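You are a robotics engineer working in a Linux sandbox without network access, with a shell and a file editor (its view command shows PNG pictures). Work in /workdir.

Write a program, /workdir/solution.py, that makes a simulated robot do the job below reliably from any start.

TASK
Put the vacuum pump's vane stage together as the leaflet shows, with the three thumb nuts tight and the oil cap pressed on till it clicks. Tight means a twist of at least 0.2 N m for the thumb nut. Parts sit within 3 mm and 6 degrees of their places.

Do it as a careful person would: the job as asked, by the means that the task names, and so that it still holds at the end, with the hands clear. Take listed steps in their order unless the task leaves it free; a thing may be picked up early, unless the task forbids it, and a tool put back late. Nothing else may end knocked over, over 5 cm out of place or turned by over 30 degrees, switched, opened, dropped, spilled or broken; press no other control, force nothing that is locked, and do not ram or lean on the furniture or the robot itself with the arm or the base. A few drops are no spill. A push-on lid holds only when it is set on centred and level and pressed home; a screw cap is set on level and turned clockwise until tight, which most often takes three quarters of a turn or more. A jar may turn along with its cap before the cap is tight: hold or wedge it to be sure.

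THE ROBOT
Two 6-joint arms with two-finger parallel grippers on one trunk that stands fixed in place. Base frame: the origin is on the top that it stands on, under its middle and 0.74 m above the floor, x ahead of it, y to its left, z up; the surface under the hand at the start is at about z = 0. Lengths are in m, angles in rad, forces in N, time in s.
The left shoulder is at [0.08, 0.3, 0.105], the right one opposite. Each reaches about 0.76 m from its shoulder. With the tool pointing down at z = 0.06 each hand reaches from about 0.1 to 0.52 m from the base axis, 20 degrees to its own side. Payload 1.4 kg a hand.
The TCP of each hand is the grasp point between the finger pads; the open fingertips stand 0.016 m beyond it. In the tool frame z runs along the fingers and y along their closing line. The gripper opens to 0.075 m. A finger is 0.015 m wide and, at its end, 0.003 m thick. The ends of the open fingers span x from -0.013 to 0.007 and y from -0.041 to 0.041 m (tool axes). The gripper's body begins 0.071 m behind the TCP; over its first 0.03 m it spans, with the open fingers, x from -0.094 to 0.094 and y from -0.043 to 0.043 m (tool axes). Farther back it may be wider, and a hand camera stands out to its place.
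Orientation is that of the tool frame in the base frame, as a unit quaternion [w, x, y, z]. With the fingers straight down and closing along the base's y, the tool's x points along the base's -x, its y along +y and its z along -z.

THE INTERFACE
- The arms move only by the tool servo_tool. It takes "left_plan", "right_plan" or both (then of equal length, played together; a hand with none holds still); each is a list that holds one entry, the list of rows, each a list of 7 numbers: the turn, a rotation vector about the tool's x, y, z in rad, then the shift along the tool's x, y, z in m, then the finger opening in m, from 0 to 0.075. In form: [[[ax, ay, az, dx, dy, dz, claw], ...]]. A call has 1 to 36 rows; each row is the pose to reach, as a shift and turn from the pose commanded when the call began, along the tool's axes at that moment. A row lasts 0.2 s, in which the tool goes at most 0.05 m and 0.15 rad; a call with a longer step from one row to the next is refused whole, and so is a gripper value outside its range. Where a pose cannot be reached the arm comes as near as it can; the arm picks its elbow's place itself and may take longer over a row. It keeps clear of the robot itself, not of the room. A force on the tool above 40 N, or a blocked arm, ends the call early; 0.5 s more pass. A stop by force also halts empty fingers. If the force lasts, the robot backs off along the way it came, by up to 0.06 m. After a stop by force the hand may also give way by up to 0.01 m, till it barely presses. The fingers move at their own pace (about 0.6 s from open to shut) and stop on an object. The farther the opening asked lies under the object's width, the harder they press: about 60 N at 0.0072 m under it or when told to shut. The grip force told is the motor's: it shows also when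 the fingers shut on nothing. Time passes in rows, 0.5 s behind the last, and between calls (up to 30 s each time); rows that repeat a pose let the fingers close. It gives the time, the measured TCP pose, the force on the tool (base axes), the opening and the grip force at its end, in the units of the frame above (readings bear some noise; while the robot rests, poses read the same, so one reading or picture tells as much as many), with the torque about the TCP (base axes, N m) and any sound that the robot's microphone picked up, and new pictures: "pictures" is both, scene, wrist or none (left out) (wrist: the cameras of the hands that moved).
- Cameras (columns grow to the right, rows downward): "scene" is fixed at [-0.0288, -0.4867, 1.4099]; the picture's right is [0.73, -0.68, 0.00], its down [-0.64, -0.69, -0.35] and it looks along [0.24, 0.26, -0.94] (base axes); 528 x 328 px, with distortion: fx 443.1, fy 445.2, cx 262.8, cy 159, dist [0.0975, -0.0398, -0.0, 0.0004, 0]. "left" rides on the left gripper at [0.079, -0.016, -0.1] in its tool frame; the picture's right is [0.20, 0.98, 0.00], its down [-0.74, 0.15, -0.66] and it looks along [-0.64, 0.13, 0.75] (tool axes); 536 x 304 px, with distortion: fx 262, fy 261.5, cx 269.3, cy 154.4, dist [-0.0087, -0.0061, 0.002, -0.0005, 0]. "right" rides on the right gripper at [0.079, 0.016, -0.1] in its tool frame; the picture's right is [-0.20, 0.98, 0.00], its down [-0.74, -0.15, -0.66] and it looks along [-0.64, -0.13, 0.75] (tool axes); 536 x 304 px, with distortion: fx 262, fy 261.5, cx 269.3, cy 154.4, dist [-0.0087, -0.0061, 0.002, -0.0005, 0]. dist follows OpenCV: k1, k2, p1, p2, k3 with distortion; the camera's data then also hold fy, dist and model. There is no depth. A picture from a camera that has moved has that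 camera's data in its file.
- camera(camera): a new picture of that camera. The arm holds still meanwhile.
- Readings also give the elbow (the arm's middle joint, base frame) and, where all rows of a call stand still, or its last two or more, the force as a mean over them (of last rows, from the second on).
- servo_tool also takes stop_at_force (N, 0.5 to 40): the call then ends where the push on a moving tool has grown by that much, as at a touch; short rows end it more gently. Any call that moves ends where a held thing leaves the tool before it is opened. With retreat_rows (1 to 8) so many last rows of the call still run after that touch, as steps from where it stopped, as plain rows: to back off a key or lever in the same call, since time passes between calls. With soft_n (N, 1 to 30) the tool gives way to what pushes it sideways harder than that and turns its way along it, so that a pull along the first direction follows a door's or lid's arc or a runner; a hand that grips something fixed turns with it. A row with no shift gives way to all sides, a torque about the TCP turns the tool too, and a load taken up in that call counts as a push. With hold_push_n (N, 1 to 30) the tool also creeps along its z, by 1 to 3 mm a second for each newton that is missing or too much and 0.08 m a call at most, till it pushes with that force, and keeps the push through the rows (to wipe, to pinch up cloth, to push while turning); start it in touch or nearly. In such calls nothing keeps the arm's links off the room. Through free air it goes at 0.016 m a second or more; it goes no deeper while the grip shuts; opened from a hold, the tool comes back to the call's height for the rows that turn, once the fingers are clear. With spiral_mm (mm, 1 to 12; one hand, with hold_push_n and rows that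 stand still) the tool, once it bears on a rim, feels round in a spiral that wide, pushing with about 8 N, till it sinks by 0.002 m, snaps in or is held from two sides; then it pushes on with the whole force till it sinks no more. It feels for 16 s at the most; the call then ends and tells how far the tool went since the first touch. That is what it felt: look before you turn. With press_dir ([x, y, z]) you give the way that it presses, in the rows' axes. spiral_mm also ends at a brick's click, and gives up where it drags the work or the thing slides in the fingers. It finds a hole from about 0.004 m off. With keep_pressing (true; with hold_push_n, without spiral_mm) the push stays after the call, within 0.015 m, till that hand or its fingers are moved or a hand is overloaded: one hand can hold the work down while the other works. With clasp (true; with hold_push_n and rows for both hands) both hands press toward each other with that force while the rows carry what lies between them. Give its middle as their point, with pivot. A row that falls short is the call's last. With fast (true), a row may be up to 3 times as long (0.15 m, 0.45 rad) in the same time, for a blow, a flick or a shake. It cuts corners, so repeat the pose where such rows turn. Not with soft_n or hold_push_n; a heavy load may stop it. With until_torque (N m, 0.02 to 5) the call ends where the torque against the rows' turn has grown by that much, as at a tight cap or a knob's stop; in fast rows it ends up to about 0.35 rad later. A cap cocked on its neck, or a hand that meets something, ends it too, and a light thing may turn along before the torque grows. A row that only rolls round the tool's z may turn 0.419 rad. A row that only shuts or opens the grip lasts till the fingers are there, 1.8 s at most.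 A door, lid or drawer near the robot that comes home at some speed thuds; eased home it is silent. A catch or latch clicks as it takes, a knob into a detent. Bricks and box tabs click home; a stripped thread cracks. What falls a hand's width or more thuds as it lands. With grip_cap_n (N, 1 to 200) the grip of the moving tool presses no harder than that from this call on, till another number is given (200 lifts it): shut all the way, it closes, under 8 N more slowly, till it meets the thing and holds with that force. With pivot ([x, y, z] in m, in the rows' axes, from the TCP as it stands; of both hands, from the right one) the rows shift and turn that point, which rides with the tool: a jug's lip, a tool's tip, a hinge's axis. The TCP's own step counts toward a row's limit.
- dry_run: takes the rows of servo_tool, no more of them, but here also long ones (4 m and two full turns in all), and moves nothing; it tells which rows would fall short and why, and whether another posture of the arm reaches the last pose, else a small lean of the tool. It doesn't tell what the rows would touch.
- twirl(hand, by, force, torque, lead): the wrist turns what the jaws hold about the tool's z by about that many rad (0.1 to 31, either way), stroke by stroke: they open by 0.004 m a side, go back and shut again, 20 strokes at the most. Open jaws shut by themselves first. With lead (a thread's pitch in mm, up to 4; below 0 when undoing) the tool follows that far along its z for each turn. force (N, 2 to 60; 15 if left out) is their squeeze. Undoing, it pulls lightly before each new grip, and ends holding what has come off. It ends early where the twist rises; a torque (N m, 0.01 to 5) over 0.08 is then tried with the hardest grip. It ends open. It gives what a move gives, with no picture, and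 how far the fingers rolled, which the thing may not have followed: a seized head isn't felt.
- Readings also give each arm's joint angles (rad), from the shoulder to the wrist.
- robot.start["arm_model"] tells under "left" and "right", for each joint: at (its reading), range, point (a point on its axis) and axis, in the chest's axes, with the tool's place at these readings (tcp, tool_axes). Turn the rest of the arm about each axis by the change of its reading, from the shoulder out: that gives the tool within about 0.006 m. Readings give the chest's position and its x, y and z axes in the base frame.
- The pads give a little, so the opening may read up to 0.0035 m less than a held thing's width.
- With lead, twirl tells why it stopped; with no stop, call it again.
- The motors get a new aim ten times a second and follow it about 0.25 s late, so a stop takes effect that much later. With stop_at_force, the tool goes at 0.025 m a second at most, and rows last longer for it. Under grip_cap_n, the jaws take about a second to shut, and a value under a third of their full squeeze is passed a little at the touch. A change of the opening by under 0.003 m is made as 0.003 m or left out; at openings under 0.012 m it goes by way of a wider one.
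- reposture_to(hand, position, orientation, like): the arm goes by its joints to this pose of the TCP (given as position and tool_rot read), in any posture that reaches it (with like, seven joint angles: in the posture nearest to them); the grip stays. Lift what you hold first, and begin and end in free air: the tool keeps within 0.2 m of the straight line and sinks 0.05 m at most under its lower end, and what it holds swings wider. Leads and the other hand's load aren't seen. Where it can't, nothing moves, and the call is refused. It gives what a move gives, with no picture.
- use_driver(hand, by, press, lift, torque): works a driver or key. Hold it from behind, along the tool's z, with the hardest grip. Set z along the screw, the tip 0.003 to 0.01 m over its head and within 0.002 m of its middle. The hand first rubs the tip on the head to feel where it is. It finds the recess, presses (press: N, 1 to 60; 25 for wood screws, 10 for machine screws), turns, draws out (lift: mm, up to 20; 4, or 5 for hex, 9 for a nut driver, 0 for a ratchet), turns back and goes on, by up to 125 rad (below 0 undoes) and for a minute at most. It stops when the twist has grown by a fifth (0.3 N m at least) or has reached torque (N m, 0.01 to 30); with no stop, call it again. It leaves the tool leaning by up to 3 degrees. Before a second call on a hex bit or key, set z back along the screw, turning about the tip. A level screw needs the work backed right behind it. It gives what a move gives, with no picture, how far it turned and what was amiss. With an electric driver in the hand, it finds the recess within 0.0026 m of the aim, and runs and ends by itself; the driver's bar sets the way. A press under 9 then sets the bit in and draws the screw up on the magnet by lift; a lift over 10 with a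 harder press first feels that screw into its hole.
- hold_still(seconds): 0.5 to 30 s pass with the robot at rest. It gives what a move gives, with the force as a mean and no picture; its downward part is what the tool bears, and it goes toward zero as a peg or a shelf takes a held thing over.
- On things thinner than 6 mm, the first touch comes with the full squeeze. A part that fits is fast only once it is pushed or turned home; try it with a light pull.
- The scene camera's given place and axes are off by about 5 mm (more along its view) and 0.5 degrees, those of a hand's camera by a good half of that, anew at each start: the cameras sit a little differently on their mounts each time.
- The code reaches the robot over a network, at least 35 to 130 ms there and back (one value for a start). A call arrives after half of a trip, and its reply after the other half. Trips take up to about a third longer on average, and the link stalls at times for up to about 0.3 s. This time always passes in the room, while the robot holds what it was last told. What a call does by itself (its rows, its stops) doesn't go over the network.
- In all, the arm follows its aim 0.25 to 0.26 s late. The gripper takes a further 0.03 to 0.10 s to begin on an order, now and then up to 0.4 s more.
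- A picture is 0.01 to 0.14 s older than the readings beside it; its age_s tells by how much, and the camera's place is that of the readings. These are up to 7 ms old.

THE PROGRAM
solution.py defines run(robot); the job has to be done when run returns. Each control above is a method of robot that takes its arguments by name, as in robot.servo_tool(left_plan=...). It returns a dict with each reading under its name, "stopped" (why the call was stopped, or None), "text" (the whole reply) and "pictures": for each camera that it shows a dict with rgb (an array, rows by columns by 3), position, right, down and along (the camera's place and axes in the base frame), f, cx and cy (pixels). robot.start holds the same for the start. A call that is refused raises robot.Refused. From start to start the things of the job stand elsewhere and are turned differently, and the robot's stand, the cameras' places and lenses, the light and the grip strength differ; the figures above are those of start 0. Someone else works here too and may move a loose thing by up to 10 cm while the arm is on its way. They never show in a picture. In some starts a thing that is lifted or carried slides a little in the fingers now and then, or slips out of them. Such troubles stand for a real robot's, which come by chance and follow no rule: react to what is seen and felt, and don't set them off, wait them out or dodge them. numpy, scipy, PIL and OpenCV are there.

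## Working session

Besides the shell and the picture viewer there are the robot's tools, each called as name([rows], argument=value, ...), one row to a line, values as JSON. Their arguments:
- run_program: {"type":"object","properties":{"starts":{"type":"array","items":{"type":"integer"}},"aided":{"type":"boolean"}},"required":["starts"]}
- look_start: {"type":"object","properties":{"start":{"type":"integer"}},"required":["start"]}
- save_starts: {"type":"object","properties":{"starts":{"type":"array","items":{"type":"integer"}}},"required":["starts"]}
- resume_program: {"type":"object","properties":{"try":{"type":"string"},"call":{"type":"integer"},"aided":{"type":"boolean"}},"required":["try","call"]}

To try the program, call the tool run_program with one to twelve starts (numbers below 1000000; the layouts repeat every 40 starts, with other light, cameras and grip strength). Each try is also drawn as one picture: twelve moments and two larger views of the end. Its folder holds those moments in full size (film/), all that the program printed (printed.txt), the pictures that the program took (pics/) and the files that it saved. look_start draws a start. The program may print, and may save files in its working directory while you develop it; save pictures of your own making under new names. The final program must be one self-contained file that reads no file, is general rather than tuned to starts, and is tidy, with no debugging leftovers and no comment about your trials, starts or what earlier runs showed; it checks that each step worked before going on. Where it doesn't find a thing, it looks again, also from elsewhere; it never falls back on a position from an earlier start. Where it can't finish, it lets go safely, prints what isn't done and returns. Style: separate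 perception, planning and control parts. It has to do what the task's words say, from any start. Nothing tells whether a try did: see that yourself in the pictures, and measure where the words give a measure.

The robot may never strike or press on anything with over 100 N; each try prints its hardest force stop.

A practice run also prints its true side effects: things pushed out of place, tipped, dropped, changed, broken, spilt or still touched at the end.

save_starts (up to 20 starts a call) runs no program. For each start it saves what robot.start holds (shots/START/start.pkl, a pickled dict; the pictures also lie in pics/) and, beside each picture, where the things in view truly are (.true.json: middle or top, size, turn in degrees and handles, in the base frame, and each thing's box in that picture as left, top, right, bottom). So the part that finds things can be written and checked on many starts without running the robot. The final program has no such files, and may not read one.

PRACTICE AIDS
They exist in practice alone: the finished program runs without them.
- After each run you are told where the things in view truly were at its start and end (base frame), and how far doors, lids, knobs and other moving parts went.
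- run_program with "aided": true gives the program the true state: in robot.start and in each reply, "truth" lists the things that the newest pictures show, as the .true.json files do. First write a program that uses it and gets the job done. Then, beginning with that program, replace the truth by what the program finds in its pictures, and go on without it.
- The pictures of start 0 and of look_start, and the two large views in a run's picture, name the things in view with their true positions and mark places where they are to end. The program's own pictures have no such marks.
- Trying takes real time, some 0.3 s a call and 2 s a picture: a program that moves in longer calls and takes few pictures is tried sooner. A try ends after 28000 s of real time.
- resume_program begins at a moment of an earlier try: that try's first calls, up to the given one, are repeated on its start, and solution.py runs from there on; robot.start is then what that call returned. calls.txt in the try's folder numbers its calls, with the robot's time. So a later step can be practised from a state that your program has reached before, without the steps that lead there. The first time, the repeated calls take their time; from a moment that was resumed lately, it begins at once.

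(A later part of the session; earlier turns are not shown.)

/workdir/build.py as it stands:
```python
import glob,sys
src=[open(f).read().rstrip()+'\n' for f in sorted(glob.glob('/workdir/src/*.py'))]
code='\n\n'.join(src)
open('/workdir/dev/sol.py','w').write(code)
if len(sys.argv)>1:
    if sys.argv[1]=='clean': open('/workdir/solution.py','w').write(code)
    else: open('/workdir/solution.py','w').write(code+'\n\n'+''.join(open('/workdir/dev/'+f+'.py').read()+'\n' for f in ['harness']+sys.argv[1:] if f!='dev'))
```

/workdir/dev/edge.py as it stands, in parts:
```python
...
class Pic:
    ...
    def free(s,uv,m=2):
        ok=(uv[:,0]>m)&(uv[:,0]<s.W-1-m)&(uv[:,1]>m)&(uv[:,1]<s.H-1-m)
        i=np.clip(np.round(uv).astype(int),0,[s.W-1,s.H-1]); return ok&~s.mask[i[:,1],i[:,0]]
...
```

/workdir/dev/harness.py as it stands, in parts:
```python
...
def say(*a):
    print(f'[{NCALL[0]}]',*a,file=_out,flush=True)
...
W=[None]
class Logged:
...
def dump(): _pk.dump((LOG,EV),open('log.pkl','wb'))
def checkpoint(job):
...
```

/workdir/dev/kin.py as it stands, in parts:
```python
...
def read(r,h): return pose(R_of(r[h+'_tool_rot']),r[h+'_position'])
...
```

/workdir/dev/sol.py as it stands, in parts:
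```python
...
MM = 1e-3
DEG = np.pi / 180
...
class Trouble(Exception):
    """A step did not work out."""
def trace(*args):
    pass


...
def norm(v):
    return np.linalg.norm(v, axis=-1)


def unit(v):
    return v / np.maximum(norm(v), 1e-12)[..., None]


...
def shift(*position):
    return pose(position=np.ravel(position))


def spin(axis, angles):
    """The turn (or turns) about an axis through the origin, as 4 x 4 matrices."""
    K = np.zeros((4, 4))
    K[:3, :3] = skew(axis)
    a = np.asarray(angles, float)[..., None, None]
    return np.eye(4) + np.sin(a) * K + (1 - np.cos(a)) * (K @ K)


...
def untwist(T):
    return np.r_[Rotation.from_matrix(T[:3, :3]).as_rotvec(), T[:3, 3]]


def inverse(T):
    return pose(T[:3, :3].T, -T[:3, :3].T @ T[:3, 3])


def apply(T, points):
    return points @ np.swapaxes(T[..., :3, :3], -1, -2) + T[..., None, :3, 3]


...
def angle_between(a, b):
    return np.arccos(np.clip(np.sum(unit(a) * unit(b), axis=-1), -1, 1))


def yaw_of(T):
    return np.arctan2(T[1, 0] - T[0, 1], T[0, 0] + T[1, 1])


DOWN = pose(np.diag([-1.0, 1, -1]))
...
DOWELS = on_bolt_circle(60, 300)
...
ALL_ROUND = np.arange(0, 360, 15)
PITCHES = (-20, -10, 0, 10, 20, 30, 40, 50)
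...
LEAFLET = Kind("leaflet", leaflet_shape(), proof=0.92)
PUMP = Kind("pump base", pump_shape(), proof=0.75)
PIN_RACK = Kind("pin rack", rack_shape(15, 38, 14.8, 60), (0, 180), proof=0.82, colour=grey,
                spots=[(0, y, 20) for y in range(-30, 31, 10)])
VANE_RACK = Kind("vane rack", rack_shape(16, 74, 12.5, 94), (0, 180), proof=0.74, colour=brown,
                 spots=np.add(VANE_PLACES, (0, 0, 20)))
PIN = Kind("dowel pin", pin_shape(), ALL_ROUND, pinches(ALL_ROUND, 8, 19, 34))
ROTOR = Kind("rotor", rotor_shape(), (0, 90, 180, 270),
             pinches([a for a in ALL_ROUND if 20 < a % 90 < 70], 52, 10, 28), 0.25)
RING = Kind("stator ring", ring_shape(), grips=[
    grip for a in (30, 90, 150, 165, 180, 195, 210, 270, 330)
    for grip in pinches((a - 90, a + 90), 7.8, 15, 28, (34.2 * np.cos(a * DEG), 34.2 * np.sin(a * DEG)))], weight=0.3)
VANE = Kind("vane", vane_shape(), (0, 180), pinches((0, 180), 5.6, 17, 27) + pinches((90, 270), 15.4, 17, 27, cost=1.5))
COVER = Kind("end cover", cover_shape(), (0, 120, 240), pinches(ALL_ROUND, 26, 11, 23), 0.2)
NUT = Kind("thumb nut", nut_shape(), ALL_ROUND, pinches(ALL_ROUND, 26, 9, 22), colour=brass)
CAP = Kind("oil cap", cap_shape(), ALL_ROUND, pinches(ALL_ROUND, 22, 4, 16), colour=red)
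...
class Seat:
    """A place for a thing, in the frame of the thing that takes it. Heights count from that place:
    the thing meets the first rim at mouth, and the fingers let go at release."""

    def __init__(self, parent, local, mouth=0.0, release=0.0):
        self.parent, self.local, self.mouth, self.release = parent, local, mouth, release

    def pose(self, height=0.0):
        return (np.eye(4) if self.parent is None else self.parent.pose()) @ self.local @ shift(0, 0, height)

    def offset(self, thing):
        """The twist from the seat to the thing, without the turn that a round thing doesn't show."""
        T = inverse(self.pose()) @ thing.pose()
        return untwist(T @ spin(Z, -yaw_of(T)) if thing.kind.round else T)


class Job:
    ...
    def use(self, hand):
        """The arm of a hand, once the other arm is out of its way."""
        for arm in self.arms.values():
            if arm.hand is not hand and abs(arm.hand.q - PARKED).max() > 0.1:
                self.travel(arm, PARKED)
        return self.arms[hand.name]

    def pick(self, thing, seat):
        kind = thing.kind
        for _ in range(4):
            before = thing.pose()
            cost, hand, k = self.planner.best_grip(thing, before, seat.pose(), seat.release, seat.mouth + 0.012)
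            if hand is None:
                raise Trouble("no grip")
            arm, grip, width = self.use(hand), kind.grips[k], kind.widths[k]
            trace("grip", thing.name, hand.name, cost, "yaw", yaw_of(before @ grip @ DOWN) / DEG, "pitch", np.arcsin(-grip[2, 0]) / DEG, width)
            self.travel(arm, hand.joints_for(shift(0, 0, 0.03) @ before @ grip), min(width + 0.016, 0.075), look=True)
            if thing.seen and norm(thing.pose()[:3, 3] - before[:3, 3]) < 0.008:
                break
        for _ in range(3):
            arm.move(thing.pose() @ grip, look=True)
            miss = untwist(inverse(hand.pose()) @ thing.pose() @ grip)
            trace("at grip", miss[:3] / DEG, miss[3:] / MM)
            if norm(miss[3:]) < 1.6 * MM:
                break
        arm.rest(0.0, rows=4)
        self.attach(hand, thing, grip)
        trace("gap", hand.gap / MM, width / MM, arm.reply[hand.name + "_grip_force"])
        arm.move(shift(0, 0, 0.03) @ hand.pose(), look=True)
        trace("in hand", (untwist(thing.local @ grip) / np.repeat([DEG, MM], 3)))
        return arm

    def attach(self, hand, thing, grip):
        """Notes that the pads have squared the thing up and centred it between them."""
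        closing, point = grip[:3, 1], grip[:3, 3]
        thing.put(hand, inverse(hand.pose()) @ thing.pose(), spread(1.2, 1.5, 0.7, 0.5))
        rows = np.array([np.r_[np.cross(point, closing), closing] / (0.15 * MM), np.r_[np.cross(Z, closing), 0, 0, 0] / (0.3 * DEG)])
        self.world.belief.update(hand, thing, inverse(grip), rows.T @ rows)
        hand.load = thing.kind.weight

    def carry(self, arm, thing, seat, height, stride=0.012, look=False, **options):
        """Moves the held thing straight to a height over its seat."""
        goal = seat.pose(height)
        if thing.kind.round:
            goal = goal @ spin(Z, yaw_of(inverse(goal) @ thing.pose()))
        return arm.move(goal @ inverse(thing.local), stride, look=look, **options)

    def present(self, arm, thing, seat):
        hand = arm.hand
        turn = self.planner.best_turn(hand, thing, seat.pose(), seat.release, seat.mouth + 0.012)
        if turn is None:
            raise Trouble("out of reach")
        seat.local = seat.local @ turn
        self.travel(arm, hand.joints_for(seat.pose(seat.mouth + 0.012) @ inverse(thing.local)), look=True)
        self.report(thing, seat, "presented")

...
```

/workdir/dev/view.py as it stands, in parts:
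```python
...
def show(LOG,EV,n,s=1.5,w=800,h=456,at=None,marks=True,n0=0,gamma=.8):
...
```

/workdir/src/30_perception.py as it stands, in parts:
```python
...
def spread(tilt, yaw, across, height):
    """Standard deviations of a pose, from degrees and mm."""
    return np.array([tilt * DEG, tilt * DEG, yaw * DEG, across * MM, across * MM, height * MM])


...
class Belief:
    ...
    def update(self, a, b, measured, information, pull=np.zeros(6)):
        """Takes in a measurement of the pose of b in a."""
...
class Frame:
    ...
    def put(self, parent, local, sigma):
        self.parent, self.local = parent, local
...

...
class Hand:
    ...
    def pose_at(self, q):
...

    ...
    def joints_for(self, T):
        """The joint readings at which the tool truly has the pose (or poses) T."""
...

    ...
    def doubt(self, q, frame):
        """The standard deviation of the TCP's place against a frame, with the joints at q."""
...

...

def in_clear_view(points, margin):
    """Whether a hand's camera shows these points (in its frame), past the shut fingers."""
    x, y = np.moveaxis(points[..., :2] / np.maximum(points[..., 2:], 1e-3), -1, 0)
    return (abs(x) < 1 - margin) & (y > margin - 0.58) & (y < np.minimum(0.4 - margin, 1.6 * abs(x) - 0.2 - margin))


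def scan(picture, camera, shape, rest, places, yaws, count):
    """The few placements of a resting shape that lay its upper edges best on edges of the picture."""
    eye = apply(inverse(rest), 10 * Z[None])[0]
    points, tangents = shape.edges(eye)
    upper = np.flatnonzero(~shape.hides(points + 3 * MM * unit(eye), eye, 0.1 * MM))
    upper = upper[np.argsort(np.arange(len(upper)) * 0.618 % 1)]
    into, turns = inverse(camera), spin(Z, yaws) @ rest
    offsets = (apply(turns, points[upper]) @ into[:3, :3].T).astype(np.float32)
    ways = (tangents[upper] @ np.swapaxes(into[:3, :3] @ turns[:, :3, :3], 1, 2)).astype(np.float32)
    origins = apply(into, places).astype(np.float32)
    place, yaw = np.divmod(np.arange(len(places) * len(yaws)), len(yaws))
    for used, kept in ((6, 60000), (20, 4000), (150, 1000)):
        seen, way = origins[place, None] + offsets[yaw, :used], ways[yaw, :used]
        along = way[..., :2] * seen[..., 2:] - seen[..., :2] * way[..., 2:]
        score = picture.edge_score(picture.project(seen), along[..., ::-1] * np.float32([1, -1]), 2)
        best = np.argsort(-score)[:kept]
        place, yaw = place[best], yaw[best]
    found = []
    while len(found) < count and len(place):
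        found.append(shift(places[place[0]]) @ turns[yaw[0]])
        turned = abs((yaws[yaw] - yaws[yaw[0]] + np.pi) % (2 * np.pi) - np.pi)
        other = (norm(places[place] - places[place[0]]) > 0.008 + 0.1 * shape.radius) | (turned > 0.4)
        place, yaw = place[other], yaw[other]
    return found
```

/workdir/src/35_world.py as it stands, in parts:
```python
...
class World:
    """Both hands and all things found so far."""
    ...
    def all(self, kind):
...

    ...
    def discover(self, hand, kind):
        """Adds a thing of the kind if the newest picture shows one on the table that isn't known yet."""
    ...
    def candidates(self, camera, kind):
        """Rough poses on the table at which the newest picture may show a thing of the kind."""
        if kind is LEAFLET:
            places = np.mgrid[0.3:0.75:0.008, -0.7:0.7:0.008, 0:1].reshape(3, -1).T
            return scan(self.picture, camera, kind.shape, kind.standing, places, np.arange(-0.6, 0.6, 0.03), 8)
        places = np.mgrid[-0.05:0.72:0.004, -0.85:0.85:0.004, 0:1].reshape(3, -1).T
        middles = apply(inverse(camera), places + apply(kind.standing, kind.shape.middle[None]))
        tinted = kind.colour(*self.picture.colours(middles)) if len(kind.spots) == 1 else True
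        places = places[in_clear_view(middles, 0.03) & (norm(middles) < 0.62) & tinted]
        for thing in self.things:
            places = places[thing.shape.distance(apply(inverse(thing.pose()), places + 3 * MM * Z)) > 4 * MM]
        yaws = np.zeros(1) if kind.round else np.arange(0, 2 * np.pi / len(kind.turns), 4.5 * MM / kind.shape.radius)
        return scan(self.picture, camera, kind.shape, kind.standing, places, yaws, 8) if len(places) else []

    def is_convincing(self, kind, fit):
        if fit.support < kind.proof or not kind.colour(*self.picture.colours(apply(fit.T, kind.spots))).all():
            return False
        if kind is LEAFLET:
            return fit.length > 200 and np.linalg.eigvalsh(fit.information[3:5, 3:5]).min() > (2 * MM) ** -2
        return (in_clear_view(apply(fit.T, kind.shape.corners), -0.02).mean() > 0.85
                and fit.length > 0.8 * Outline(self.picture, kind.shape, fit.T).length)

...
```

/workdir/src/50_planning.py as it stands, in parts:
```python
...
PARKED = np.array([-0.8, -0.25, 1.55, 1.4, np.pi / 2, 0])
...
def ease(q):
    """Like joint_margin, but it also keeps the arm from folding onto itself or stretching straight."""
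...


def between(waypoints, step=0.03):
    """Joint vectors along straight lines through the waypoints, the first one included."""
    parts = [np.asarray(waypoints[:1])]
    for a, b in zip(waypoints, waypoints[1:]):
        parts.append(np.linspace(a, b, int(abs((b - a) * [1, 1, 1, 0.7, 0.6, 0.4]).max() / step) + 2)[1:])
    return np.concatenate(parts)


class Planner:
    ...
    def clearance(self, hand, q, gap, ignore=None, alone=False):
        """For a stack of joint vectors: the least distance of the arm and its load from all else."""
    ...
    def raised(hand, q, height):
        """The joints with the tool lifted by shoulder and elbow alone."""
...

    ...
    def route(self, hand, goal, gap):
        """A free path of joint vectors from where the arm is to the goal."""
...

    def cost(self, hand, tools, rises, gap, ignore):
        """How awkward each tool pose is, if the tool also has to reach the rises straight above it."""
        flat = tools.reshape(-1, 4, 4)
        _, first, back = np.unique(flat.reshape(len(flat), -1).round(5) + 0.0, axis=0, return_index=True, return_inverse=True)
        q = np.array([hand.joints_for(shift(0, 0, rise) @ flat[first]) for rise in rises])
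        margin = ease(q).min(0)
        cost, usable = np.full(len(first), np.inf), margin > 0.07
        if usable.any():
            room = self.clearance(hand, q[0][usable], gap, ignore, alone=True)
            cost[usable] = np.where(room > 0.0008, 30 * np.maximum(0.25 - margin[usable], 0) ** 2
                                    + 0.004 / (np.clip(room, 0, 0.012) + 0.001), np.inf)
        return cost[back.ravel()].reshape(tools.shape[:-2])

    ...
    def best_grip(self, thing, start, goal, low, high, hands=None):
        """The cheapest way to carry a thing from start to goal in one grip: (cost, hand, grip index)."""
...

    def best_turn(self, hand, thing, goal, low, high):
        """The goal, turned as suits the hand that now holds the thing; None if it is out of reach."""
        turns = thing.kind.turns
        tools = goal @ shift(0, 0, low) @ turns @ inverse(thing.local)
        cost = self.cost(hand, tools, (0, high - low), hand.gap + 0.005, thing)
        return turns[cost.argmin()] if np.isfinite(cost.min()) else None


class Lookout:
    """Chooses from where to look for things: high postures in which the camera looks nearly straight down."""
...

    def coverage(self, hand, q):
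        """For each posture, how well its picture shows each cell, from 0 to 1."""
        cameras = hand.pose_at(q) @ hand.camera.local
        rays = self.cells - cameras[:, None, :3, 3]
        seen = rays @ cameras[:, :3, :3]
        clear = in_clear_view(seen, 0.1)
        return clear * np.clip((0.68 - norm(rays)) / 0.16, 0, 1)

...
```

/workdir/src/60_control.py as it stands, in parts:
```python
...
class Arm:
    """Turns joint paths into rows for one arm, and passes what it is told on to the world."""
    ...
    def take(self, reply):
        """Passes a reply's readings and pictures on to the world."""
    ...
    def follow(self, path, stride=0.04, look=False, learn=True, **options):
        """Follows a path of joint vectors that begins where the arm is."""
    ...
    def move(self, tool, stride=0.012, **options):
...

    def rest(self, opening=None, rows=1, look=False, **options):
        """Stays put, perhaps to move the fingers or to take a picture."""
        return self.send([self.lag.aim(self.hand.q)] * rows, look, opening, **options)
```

```bash
cd /workdir && python - <<'E'
p='/workdir/src/30_perception.py'; s=open(p).read()
a=s.index("def in_clear_view"); b=s.index("def scan(")
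s=s[:a]+'''def room_in_view(points):
    """How far points (in the frame of a hand's camera) lie inside the part of its view that the
    shut fingers leave free."""
    x, y, z = np.moveaxis(points, -1, 0)
    past_fingers = np.maximum(0.85 * abs(x) - 0.53 * (y + 0.2 * z), -y - 0.2 * z)
    return np.minimum.reduce([z - abs(x), y + 0.58 * z, 0.4 * z - y, past_fingers])


'''+s[b:]
open(p,'w').write(s)
p='/workdir/src/35_world.py'; s=open(p).read()
s=s.replace("in_clear_view(middles, 0.03) &","(room_in_view(middles) > 0.005) &")
s=s.replace("(in_clear_view(apply(fit.T, kind.shape.corners), -0.02).mean() > 0.85","(np.mean(room_in_view(apply(fit.T, kind.shape.corners)) > -0.008) > 0.85")
open(p,'w').write(s)
p='/workdir/src/50_planning.py'; s=open(p).read()
a=s.index("    def coverage(")
s=s[:a]+'''    def expectation(self, near=None):
        """How likely each cell is to hold a missing thing: close to where it was, or among the others."""
        known = [thing.pose()[:2, 3] for thing in self.world.things if thing.parent is None]
        middle = np.mean([(0.3, 0.0)] * 2 + known, axis=0)
        likely = np.exp(-0.5 * norm((self.cells[:, :2] - middle) / [0.3, 0.4]) ** 2)
        return likely if near is None else likely + 200 * np.exp(-0.5 * (norm(self.cells - near) / 0.08) ** 2)

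    def coverage(self, hand, q, kinds):
        """For each kind, posture and cell: how well a thing that stands there would show, from 0 to 1."""
        cameras = hand.pose_at(q) @ hand.camera.local
        seen = (self.cells - cameras[:, None, :3, 3]) @ cameras[:, :3, :3]
        room, sharpness = room_in_view(seen), np.clip((0.66 - norm(seen)) / 0.16, 0, 1)
        return np.array([np.clip((room - min(kind.shape.radius, 0.07)) / 0.04 + 0.3, 0, 1) * sharpness for kind in kinds])

    def next_view(self, kinds, wanted):
        """The hand and posture that show most of the wanted cells for the least travel."""
        options = []
        for hand in self.world.hands.values():
            gain = np.einsum("kpc,kc->p", self.coverage(hand, self.postures, kinds), wanted)
            gain *= (self.planner.clearance(hand, self.postures, 0.0, alone=True) > 0.04)
            gain /= 1 + 0.06 * abs(self.postures - hand.q).max(1) + 0.3 * is_parked(hand)
            options.append((gain.max(), hand, self.postures[gain.argmax()]))
        return max(options, key=lambda option: option[0])[1:]
'''
s=s.replace('''def between(''','''def is_parked(hand):
    return abs(hand.q - PARKED).max() < 0.1


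def between(''')
s=s.replace('''    def best_turn(''','''    def viewpoint(self, hand, point, distance, unlike=()):
        """A tool pose from which the camera sees a point well, and from another side than before."""
        tools = (spin(Z, ALL_ROUND * DEG)[:, None] @ spin(Y, -np.array(PITCHES) * DEG) @ DOWN).reshape(-1, 4, 4)
        ray = hand.camera.local[:3, :3] @ unit(np.array([0, -0.28, 1]))
        tools[:, :3, 3] = point - tools[:, :3, :3] @ (hand.camera.local[:3, 3] + distance * ray)
        rays = tools[:, :3, :3] @ ray
        cost = self.cost(hand, tools, (0,), 0.075, None, 0.035) + 2 * angle_between(rays, -Z) ** 2
        cost += 0.1 * np.nan_to_num(abs(hand.joints_for(tools) - hand.q).max(1))
        for eye in unlike:
            cost += 3 * np.exp(-(angle_between(rays, point - eye) / 0.4) ** 2)
        return tools[cost.argmin()] if np.isfinite(cost.min()) else None

    def best_turn(''')
s=s.replace("def cost(self, hand, tools, rises, gap, ignore):","def cost(self, hand, tools, rises, gap, ignore, least=0.0008):").replace("np.where(room > 0.0008,","np.where(room > least,")
open(p,'w').write(s)
p='/workdir/src/60_control.py'; s=open(p).read()
s=s.replace('''    def rest(self''','''    def feel_in(self, force, radius):
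        """Presses down and feels round in a spiral till the held thing sinks."""
        reply = self.robot.servo_tool(**{self.name + "_plan": [[[0.0] * 6 + [self.opening]] * 2]}, hold_push_n=force,
                                      spiral_mm=radius / MM, press_dir=(-self.hand.pose()[2, :3]).tolist(), pictures="wrist")
        self.command = None
        self.take(reply)

    def rest(self''')
open(p,'w').write(s)
E
cat > src/70_job.py <<'E'
# ======================================================================================
# The job
# ======================================================================================

NEEDED = {PUMP: 1, LEAFLET: 1, RING: 1, COVER: 1, VANE_RACK: 1, PIN_RACK: 1, ROTOR: 1, NUT: 3, CAP: 1}


class Seat:
    """A place for a thing, in the frame of the thing that takes it. Heights count from that place:
    the thing meets the first rim at mouth, and the fingers let go at release."""

    def __init__(self, kind, parent, local, mouth=0.0, release=0.0, play=0.7):
        self.kind, self.parent, self.local = kind, parent, local
        self.mouth, self.release, self.play = mouth * MM, release * MM, play * MM

    def pose(self, height=0.0):
        return (np.eye(4) if self.parent is None else self.parent.pose()) @ self.local @ shift(0, 0, height)

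    def offset(self, thing):
        """The twist from the seat to the thing, without the turn that a round thing doesn't show."""
        T = inverse(self.pose()) @ thing.pose()
        return untwist(T @ spin(Z, -yaw_of(T)) if thing.kind.round else T)


class Job:
    def __init__(self, robot):
        self.robot, self.world = robot, World()
        self.planner = Planner(self.world)
        self.lookout = Lookout(self.world, self.planner)
        self.arms = {name: Arm(robot, self.world, hand) for name, hand in self.world.hands.items()}

    # ---- getting about

    def travel(self, arm, goal, opening=None, look=False):
        path = self.planner.route(arm.hand, goal, max(arm.hand.gap, opening or 0))
        if opening is not None:
            arm.opening = opening
        arm.follow(path, look=look)

    def use(self, hand):
        """The arm of a hand, once the other arm is out of its way."""
        for arm in self.arms.values():
            if arm.hand is not hand and not is_parked(arm.hand):
                self.travel(arm, PARKED)
        return self.arms[hand.name]

    # ---- finding things

    def survey(self):
        for arm in self.arms.values():
            arm.follow(between([arm.hand.q, self.planner.raised(arm.hand, arm.hand.q, 0.1), PARKED]), look=True)
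        self.search()

    def missing(self):
        return [kind for kind, count in NEEDED.items() if len(self.world.all(kind)) < count]

    def search(self, near=None):
        """Looks the table over, view by view, till all things are found."""
        unseen = {kind: 1.0 for kind in self.missing()}
        for view in range(26):
            kinds = [kind for kind in self.missing() if kind is not LEAFLET or view < 8 and near is None]
            if not kinds:
                return
            likely = self.lookout.expectation(near)
            hand, posture = self.lookout.next_view(kinds, [likely * unseen[kind] for kind in kinds])
            self.travel(self.use(hand), posture, 0.0, look=True)
            for kind, shown in zip(kinds, self.lookout.coverage(hand, hand.q[None], kinds)):
                unseen[kind] = unseen[kind] * (1 - 0.8 * shown[0])
                while kind in self.missing() and self.world.discover(hand, kind):
                    pass
        raise Trouble("found no " + ", no ".join(kind.name for kind in kinds))

    def inspect(self, arm, thing, unlike=(), distance=0.2):
        """Takes a good look at a thing. Tells whether it is there; None if that doesn't show."""
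        point = apply(thing.pose(), thing.shape.middle[None])[0]
        tool = self.planner.viewpoint(arm.hand, point, distance + 0.6 * thing.shape.radius, unlike)
        if tool is None:
            return None
        self.travel(arm, arm.hand.joints_for(tool), 0.075, look=True)
        return thing.seen

    def get_bearings(self, arm, thing, tool):
        """Looks at a thing from a safe distance till the hand knows its way to a pose close to it."""
        hand, eyes = arm.hand, []
        while len(eyes) < 3 and hand.doubt(hand.joints_for(tool), thing) > 4.5 * MM:
            trace("doubt", thing.name, hand.doubt(hand.joints_for(tool), thing) / MM)
            self.inspect(arm, thing, eyes, 0.2 if eyes else 0.23)
            eyes.append(hand.camera.pose()[:3, 3])

    # ---- picking up

    def pick(self, thing, seat):
        kind = thing.kind
        for _ in range(6):
            before = thing.pose()
            cost, hand, k = self.planner.best_grip(thing, before, seat.pose(), seat.release, seat.mouth + 0.012)
            if hand is None:
                raise Trouble("no grip")
            arm, grip, width = self.use(hand), kind.grips[k], kind.widths[k]
            trace("grip", thing.name, hand.name, cost, "yaw", yaw_of(before @ grip @ DOWN) / DEG, "pitch", np.arcsin(-grip[2, 0]) / DEG, width)
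            self.get_bearings(arm, thing, before @ grip)
            if norm(thing.pose()[:3, 3] - before[:3, 3]) > 0.008:
                continue
            self.travel(arm, hand.joints_for(shift(0, 0, 0.03) @ thing.pose() @ grip), min(width + 0.016, 0.075), look=True)
            if not thing.seen and not self.inspect(arm, thing):
                self.world.things.remove(thing)
                self.search(before[:3, 3])
                thing = self.world.all(kind)[-1]
            elif norm(thing.pose()[:3, 3] - before[:3, 3]) < 0.008:
                break
        for _ in range(3):
            arm.move(thing.pose() @ grip, look=True)
            miss = untwist(inverse(hand.pose()) @ thing.pose() @ grip)
            trace("at grip", miss[:3] / DEG, miss[3:] / MM)
            if norm(miss[3:]) < 1.6 * MM:
                break
        arm.rest(0.0, rows=4)
        trace("gap", hand.gap / MM, width / MM, arm.reply[hand.name + "_grip_force"])
        if abs(hand.gap + 1.2 * MM - width) > 3 * MM:
            raise Trouble("missed")
        self.attach(hand, thing, grip)
        arm.move(shift(0, 0, 0.03) @ hand.pose(), look=True)
        trace("in hand", (untwist(thing.local @ grip) / np.repeat([DEG, MM], 3)))
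        return arm, thing

    def attach(self, hand, thing, grip):
        """Notes that the pads have squared the thing up and centred it between them."""
        closing, point = grip[:3, 1], grip[:3, 3]
        thing.put(hand, inverse(hand.pose()) @ thing.pose(), spread(1.2, 1.5, 0.7, 0.5))
        rows = np.array([np.r_[np.cross(point, closing), closing] / (0.15 * MM), np.r_[np.cross(Z, closing), 0, 0, 0] / (0.3 * DEG)])
        self.world.belief.update(hand, thing, inverse(grip), rows.T @ rows)
        hand.load = thing.kind.weight

    # ---- putting in

    def carry(self, arm, thing, seat, height, stride=0.012, look=False, **options):
        """Moves the held thing straight to a height over its seat."""
        goal = seat.pose(height)
        if thing.kind.round:
            goal = goal @ spin(Z, yaw_of(inverse(goal) @ thing.pose()))
        return arm.move(goal @ inverse(thing.local), stride, look=look, **options)

    def present(self, arm, thing, seat):
        hand = arm.hand
        turn = self.planner.best_turn(hand, thing, seat.pose(), seat.release, seat.mouth + 0.012)
        if turn is None:
            raise Trouble("out of reach")
        seat.local = seat.local @ turn
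        self.travel(arm, hand.joints_for(seat.pose(seat.mouth + 0.012) @ inverse(thing.local)), look=True)
        self.report(thing, seat, "presented")

    def report(self, thing, seat, what):
        e = seat.offset(thing)
        trace(what, e[:3] / DEG, (e[3:] - [0, 0, seat.mouth]) / MM)
        return e
E
cat > dev/e1.py <<'E'
def tru(arm,name=None):
    return [(t['name'][-5:],[round(c*1e3) for c in t['centre']],t['yaw'],t['tilt']) for t in arm.reply.get('truth',[]) if (t['name'].endswith(name) if name else abs(t['centre'][0]-.3)<.06 and t['centre'][2]>.05)]
def bring(job,seat):
    thing=next(t for t in job.world.all(seat.kind) if not t.fitted)
    c,h,k=job.planner.best_grip(thing,thing.pose(),seat.pose(),seat.release,seat.mouth+.012)
    if h is not None:
        tools=seat.pose(seat.mouth)@thing.kind.turns@thing.kind.grips[k]; job.get_bearings(job.use(h),job.world.all(PUMP)[0],tools[ease(h.joints_for(tools)).argmax()])
    arm,thing=job.pick(thing,seat); say(tru(arm,thing.name)); job.present(arm,thing,seat)
    for k in range(4):
        job.carry(arm,thing,seat,seat.mouth+.004,look=True); e=job.report(thing,seat,'hover')
        if norm(e[3:5])<seat.play: break
    say(tru(arm,thing.name)); return arm,thing
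def ins(job,seat):
    arm,thing=bring(job,seat)
    job.carry(arm,thing,seat,seat.mouth-.006,look=True,learn=False); e=job.report(thing,seat,'down')
    if e[5]>seat.mouth-.0035:
        arm.feel_in(8,.004); e=job.report(thing,seat,'spiral')
    if e[5]<seat.mouth-.0035:
        job.carry(arm,thing,seat,seat.release,look=True,learn=False); e=job.report(thing,seat,'in')
    say(tru(arm,thing.name))
    if e[5]>seat.release+.004: raise Trouble('stuck')
    arm.rest(arm.hand.gap+.007,rows=3); thing.put(seat.parent,seat.local,spread(.5,2,.5,1)); arm.hand.load=0; thing.fitted=True
    arm.move(shift(0,0,.03)@arm.hand.pose(),look=True); job.report(thing,seat,'left'); say(tru(arm))
    checkpoint(job); return thing
def run(robot):
    robot=Logged(robot); job=Job(robot); w=W[0]=job.world
    try:
        job.survey(); checkpoint(job); pump=w.all(PUMP)[0]
        for x,y in DOWELS: ins(job,Seat(PIN,pump,shift(x*MM,y*MM,-.008),8,.5))
        rotor=ins(job,Seat(ROTOR,pump,shift(-.003,0,0),24.5,0))
        ins(job,Seat(RING,pump,np.eye(4),51,14))
        for k in range(4): ins(job,Seat(VANE,rotor,spin(Z,k*np.pi/2)@shift(.0185,0,0),28,13,.5))
        ins(job,Seat(COVER,pump,shift(0,0,.028),23,0))
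    except Exception: say(_tb.format_exc()); print(_tb.format_exc()[-300:])
    dump()
E
python build.py e1
```

```text
(no output)
```

run_program(starts=[5,18,19], aided=true)

```text
start 5: the program ran to its end; ended at 127 s after 43 calls; force stops 0; side effects: vp pin1 is still touched; picture: runs/016_start5/film.png
truly, at the start (base frame, m): dowel pin middle [0.38, 0.332, 0.021], turned -90.0 degrees; dowel pin middle [0.38, 0.288, 0.021], turned -90.0 degrees; slotted rotor middle [0.212, 0.296, 0.014], turned 171.0 degrees; stator ring middle [0.155, 0.139, 0.014], turned 162.0 degrees; vane middle [0.23, -0.183, 0.018], turned 0.0 degrees; vane middle [0.23, -0.221, 0.018], turned 0.0 degrees; vane middle [0.23, -0.259, 0.018], turned 0.0 degrees; vane middle [0.23, -0.297, 0.018], turned 0.0 degrees; end cover middle [0.341, -0.316, 0.016], turned -120.0 degrees; thumb nut middle [0.133, -0.01, 0.011], turned -99.0 degrees; thumb nut middle [0.041, -0.169, 0.011], turned 110.0 degrees; thumb nut middle [0.42, -0.059, 0.011], turned 78.0 degrees; oil cap middle [0.169, -0.131, 0.008], turned 30.0 degrees; leaflet middle [0.636, -0.101, 0.133], turned -88.0 degrees; oil can middle [0.66, 0.5, 0.093], turned -75.0 degrees; parts bin middle [0.62, -0.58, 0.063], turned -92.0 degrees
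truly, at the end (base frame, m): dowel pin middle [0.323, 0.04, 0.061], turned -180.0 degrees; dowel pin middle [0.323, -0.04, 0.072], turned 135.0 degrees; slotted rotor middle [0.212, 0.296, 0.014], turned 171.0 degrees; stator ring middle [0.155, 0.139, 0.014], turned 162.0 degrees; vane middle [0.23, -0.183, 0.018], turned 0.0 degrees; vane middle [0.23, -0.221, 0.018], turned 0.0 degrees; vane middle [0.23, -0.259, 0.018], turned 0.0 degrees; vane middle [0.23, -0.297, 0.018], turned 0.0 degrees; end cover middle [0.341, -0.316, 0.016], turned -120.0 degrees; thumb nut middle [0.133, -0.01, 0.011], turned -99.0 degrees; thumb nut middle [0.041, -0.169, 0.011], turned 110.0 degrees; thumb nut middle [0.42, -0.059, 0.011], turned 78.0 degrees; oil cap middle [0.169, -0.131, 0.008], turned 30.0 degrees; leaflet middle [0.636, -0.101, 0.133], turned -88.0 degrees
^^^^^^^
  File "solution.py", line 1307, in move
    return self.follow(self.line_to(tool), stride, **options)
                       ~~~~~~~~~~~~^^^^^^
  File "solution.py", line 1303, in line_to
    raise Trouble("the arm cannot reach that pose")
<run_path>.Trouble: the arm cannot reach that pose

start 18: the program did not end by itself; ended at 14 s after 6 calls; force stops 0; side effects: none; picture: runs/016_start18/film.png
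truly, at the start (base frame, m): dowel pin middle [0.38, 0.632, 0.021], turned -90.0 degrees; dowel pin middle [0.38, 0.588, 0.021], turned -90.0 degrees; slotted rotor middle [0.181, 0.615, 0.014], turned 12.0 degrees; stator ring middle [0.346, 0.479, 0.014], turned 1.0 degrees; end cover middle [0.329, -0.069, 0.016], turned -74.0 degrees; thumb nut middle [0.073, 0.155, 0.011], turned -8.0 degrees; thumb nut middle [0.17, 0.39, 0.011], turned 137.0 degrees; thumb nut middle [0.06, 0.072, 0.011], turned -27.0 degrees; oil cap middle [0.466, 0.517, 0.008], turned -159.0 degrees; parts bin middle [0.62, -0.28, 0.063], turned -92.0 degrees; leaflet middle [0.602, 0.061, 0.133], turned -86.0 degrees
truly, at the end (base frame, m): slotted rotor middle [0.181, 0.615, 0.014], turned 12.0 degrees; stator ring middle [0.346, 0.479, 0.014], turned 1.0 degrees; vane middle [0.23, 0.079, 0.018], turned 0.0 degrees; vane middle [0.23, 0.041, 0.018], turned 0.0 degrees; vane middle [0.23, 0.003, 0.018], turned 0.0 degrees; end cover middle [0.329, -0.069, 0.016], turned -74.0 degrees; thumb nut middle [0.073, 0.155, 0.011], turned -8.0 degrees; thumb nut middle [0.06, 0.072, 0.011], turned -27.0 degrees; oil cap middle [0.466, 0.517, 0.008], turned -159.0 degrees; leaflet middle [0.602, 0.061, 0.133], turned -86.0 degrees

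start 19: the program ran to its end; ended at 165 s after 51 calls; force stops 0; side effects: vp pin0 is still touched; picture: runs/016_start19/film.png
truly, at the start (base frame, m): dowel pin middle [0.38, 0.432, 0.021], turned -90.0 degrees; dowel pin middle [0.38, 0.388, 0.021], turned -90.0 degrees; slotted rotor middle [0.523, 0.337, 0.014], turned 87.0 degrees; stator ring middle [0.107, 0.128, 0.014], turned 80.0 degrees; vane middle [0.23, -0.121, 0.018], turned 0.0 degrees; vane middle [0.23, -0.159, 0.018], turned 0.0 degrees; vane middle [0.23, -0.197, 0.018], turned 0.0 degrees; end cover middle [0.33, -0.325, 0.016], turned 118.0 degrees; thumb nut middle [0.415, 0.02, 0.011], turned -22.0 degrees; thumb nut middle [0.283, -0.085, 0.011], turned -111.0 degrees; thumb nut middle [0.402, 0.223, 0.011], turned 142.0 degrees; oil cap middle [0.322, -0.033, 0.008], turned 163.0 degrees; leaflet middle [0.569, -0.132, 0.133], turned -95.0 degrees; parts bin middle [0.62, -0.48, 0.063], turned -92.0 degrees; oil can middle [0.66, 0.6, 0.093], turned -75.0 degrees
truly, at the end (base frame, m): dowel pin middle [0.322, 0.055, 0.069], turned 91.0 degrees; slotted rotor middle [0.523, 0.337, 0.014], turned 87.0 degrees; stator ring middle [0.107, 0.128, 0.014], turned 80.0 degrees; vane middle [0.23, -0.083, 0.018], turned 0.0 degrees; vane middle [0.23, -0.121, 0.018], turned 0.0 degrees; vane middle [0.23, -0.159, 0.018], turned 0.0 degrees; vane middle [0.23, -0.197, 0.018], turned 0.0 degrees; end cover middle [0.33, -0.325, 0.016], turned 118.0 degrees; thumb nut middle [0.415, 0.02, 0.011], turned -22.0 degrees; thumb nut middle [0.283, -0.085, 0.011], turned -111.0 degrees; thumb nut middle [0.402, 0.223, 0.011], turned 142.0 degrees; oil cap middle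 [0.322, -0.033, 0.008], turned 163.0 degrees; leaflet middle [0.569, -0.132, 0.133], turned -95.0 degrees
ns(job,Seat(PIN,pump,shift(x*MM,y*MM,-.008),8,.5))
                       ~~~^^^^^^^^^^^^^^^^^^^^^^^^^^^^^^^^^^^^^^^^^^^^^^^^
  File "solution.py", line 1552, in ins
    if e[5]>seat.release+.004: raise Trouble('stuck')
                               ^^^^^^^^^^^^^^^^^^^^^^
<run_path>.Trouble: stuck
```

```bash
cd /workdir && ls && ls src dev && wc -l src/*.py dev/*.py && cat build.py
```

```text
build.py
dev
pics
runs
shots
solution.py
src
start0
tmp
dev:
__pycache__
e1.py
e2.py
edge.py
harness.py
kin.py
layouts.py
ld.py
mo.py
sim.py
sol.py
tr
truth.py
view.py

src:
00_head.py
01_trace.py
10_geometry.py
20_shapes.py
25_kinds.py
30_perception.py
35_world.py
50_planning.py
60_control.py
70_job.py
    19 src/00_head.py
     2 src/01_trace.py
   132 src/10_geometry.py
   256 src/20_shapes.py
    67 src/25_kinds.py
   335 src/30_perception.py
   144 src/35_world.py
   206 src/50_planning.py
   141 src/60_control.py
   155 src/70_job.py
    35 dev/e1.py
    13 dev/e2.py
   138 dev/edge.py
    53 dev/harness.py
    64 dev/kin.py
     7 dev/layouts.py
    11 dev/ld.py
    68 dev/mo.py
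    19 dev/sim.py
  1475 dev/sol.py
    22 dev/truth.py
    30 dev/view.py
  3392 total
import glob,sys
src=[open(f).read().rstrip()+'\n' for f in sorted(glob.glob('/workdir/src/*.py'))]
code='\n\n'.join(src)
open('/workdir/dev/sol.py','w').write(code)
if len(sys.argv)>1:
    if sys.argv[1]=='clean': open('/workdir/solution.py','w').write(code)
    else: open('/workdir/solution.py','w').write(code+'\n\n'+''.join(open('/workdir/dev/'+f+'.py').read()+'\n' for f in ['harness']+sys.argv[1:] if f!='dev'))
```

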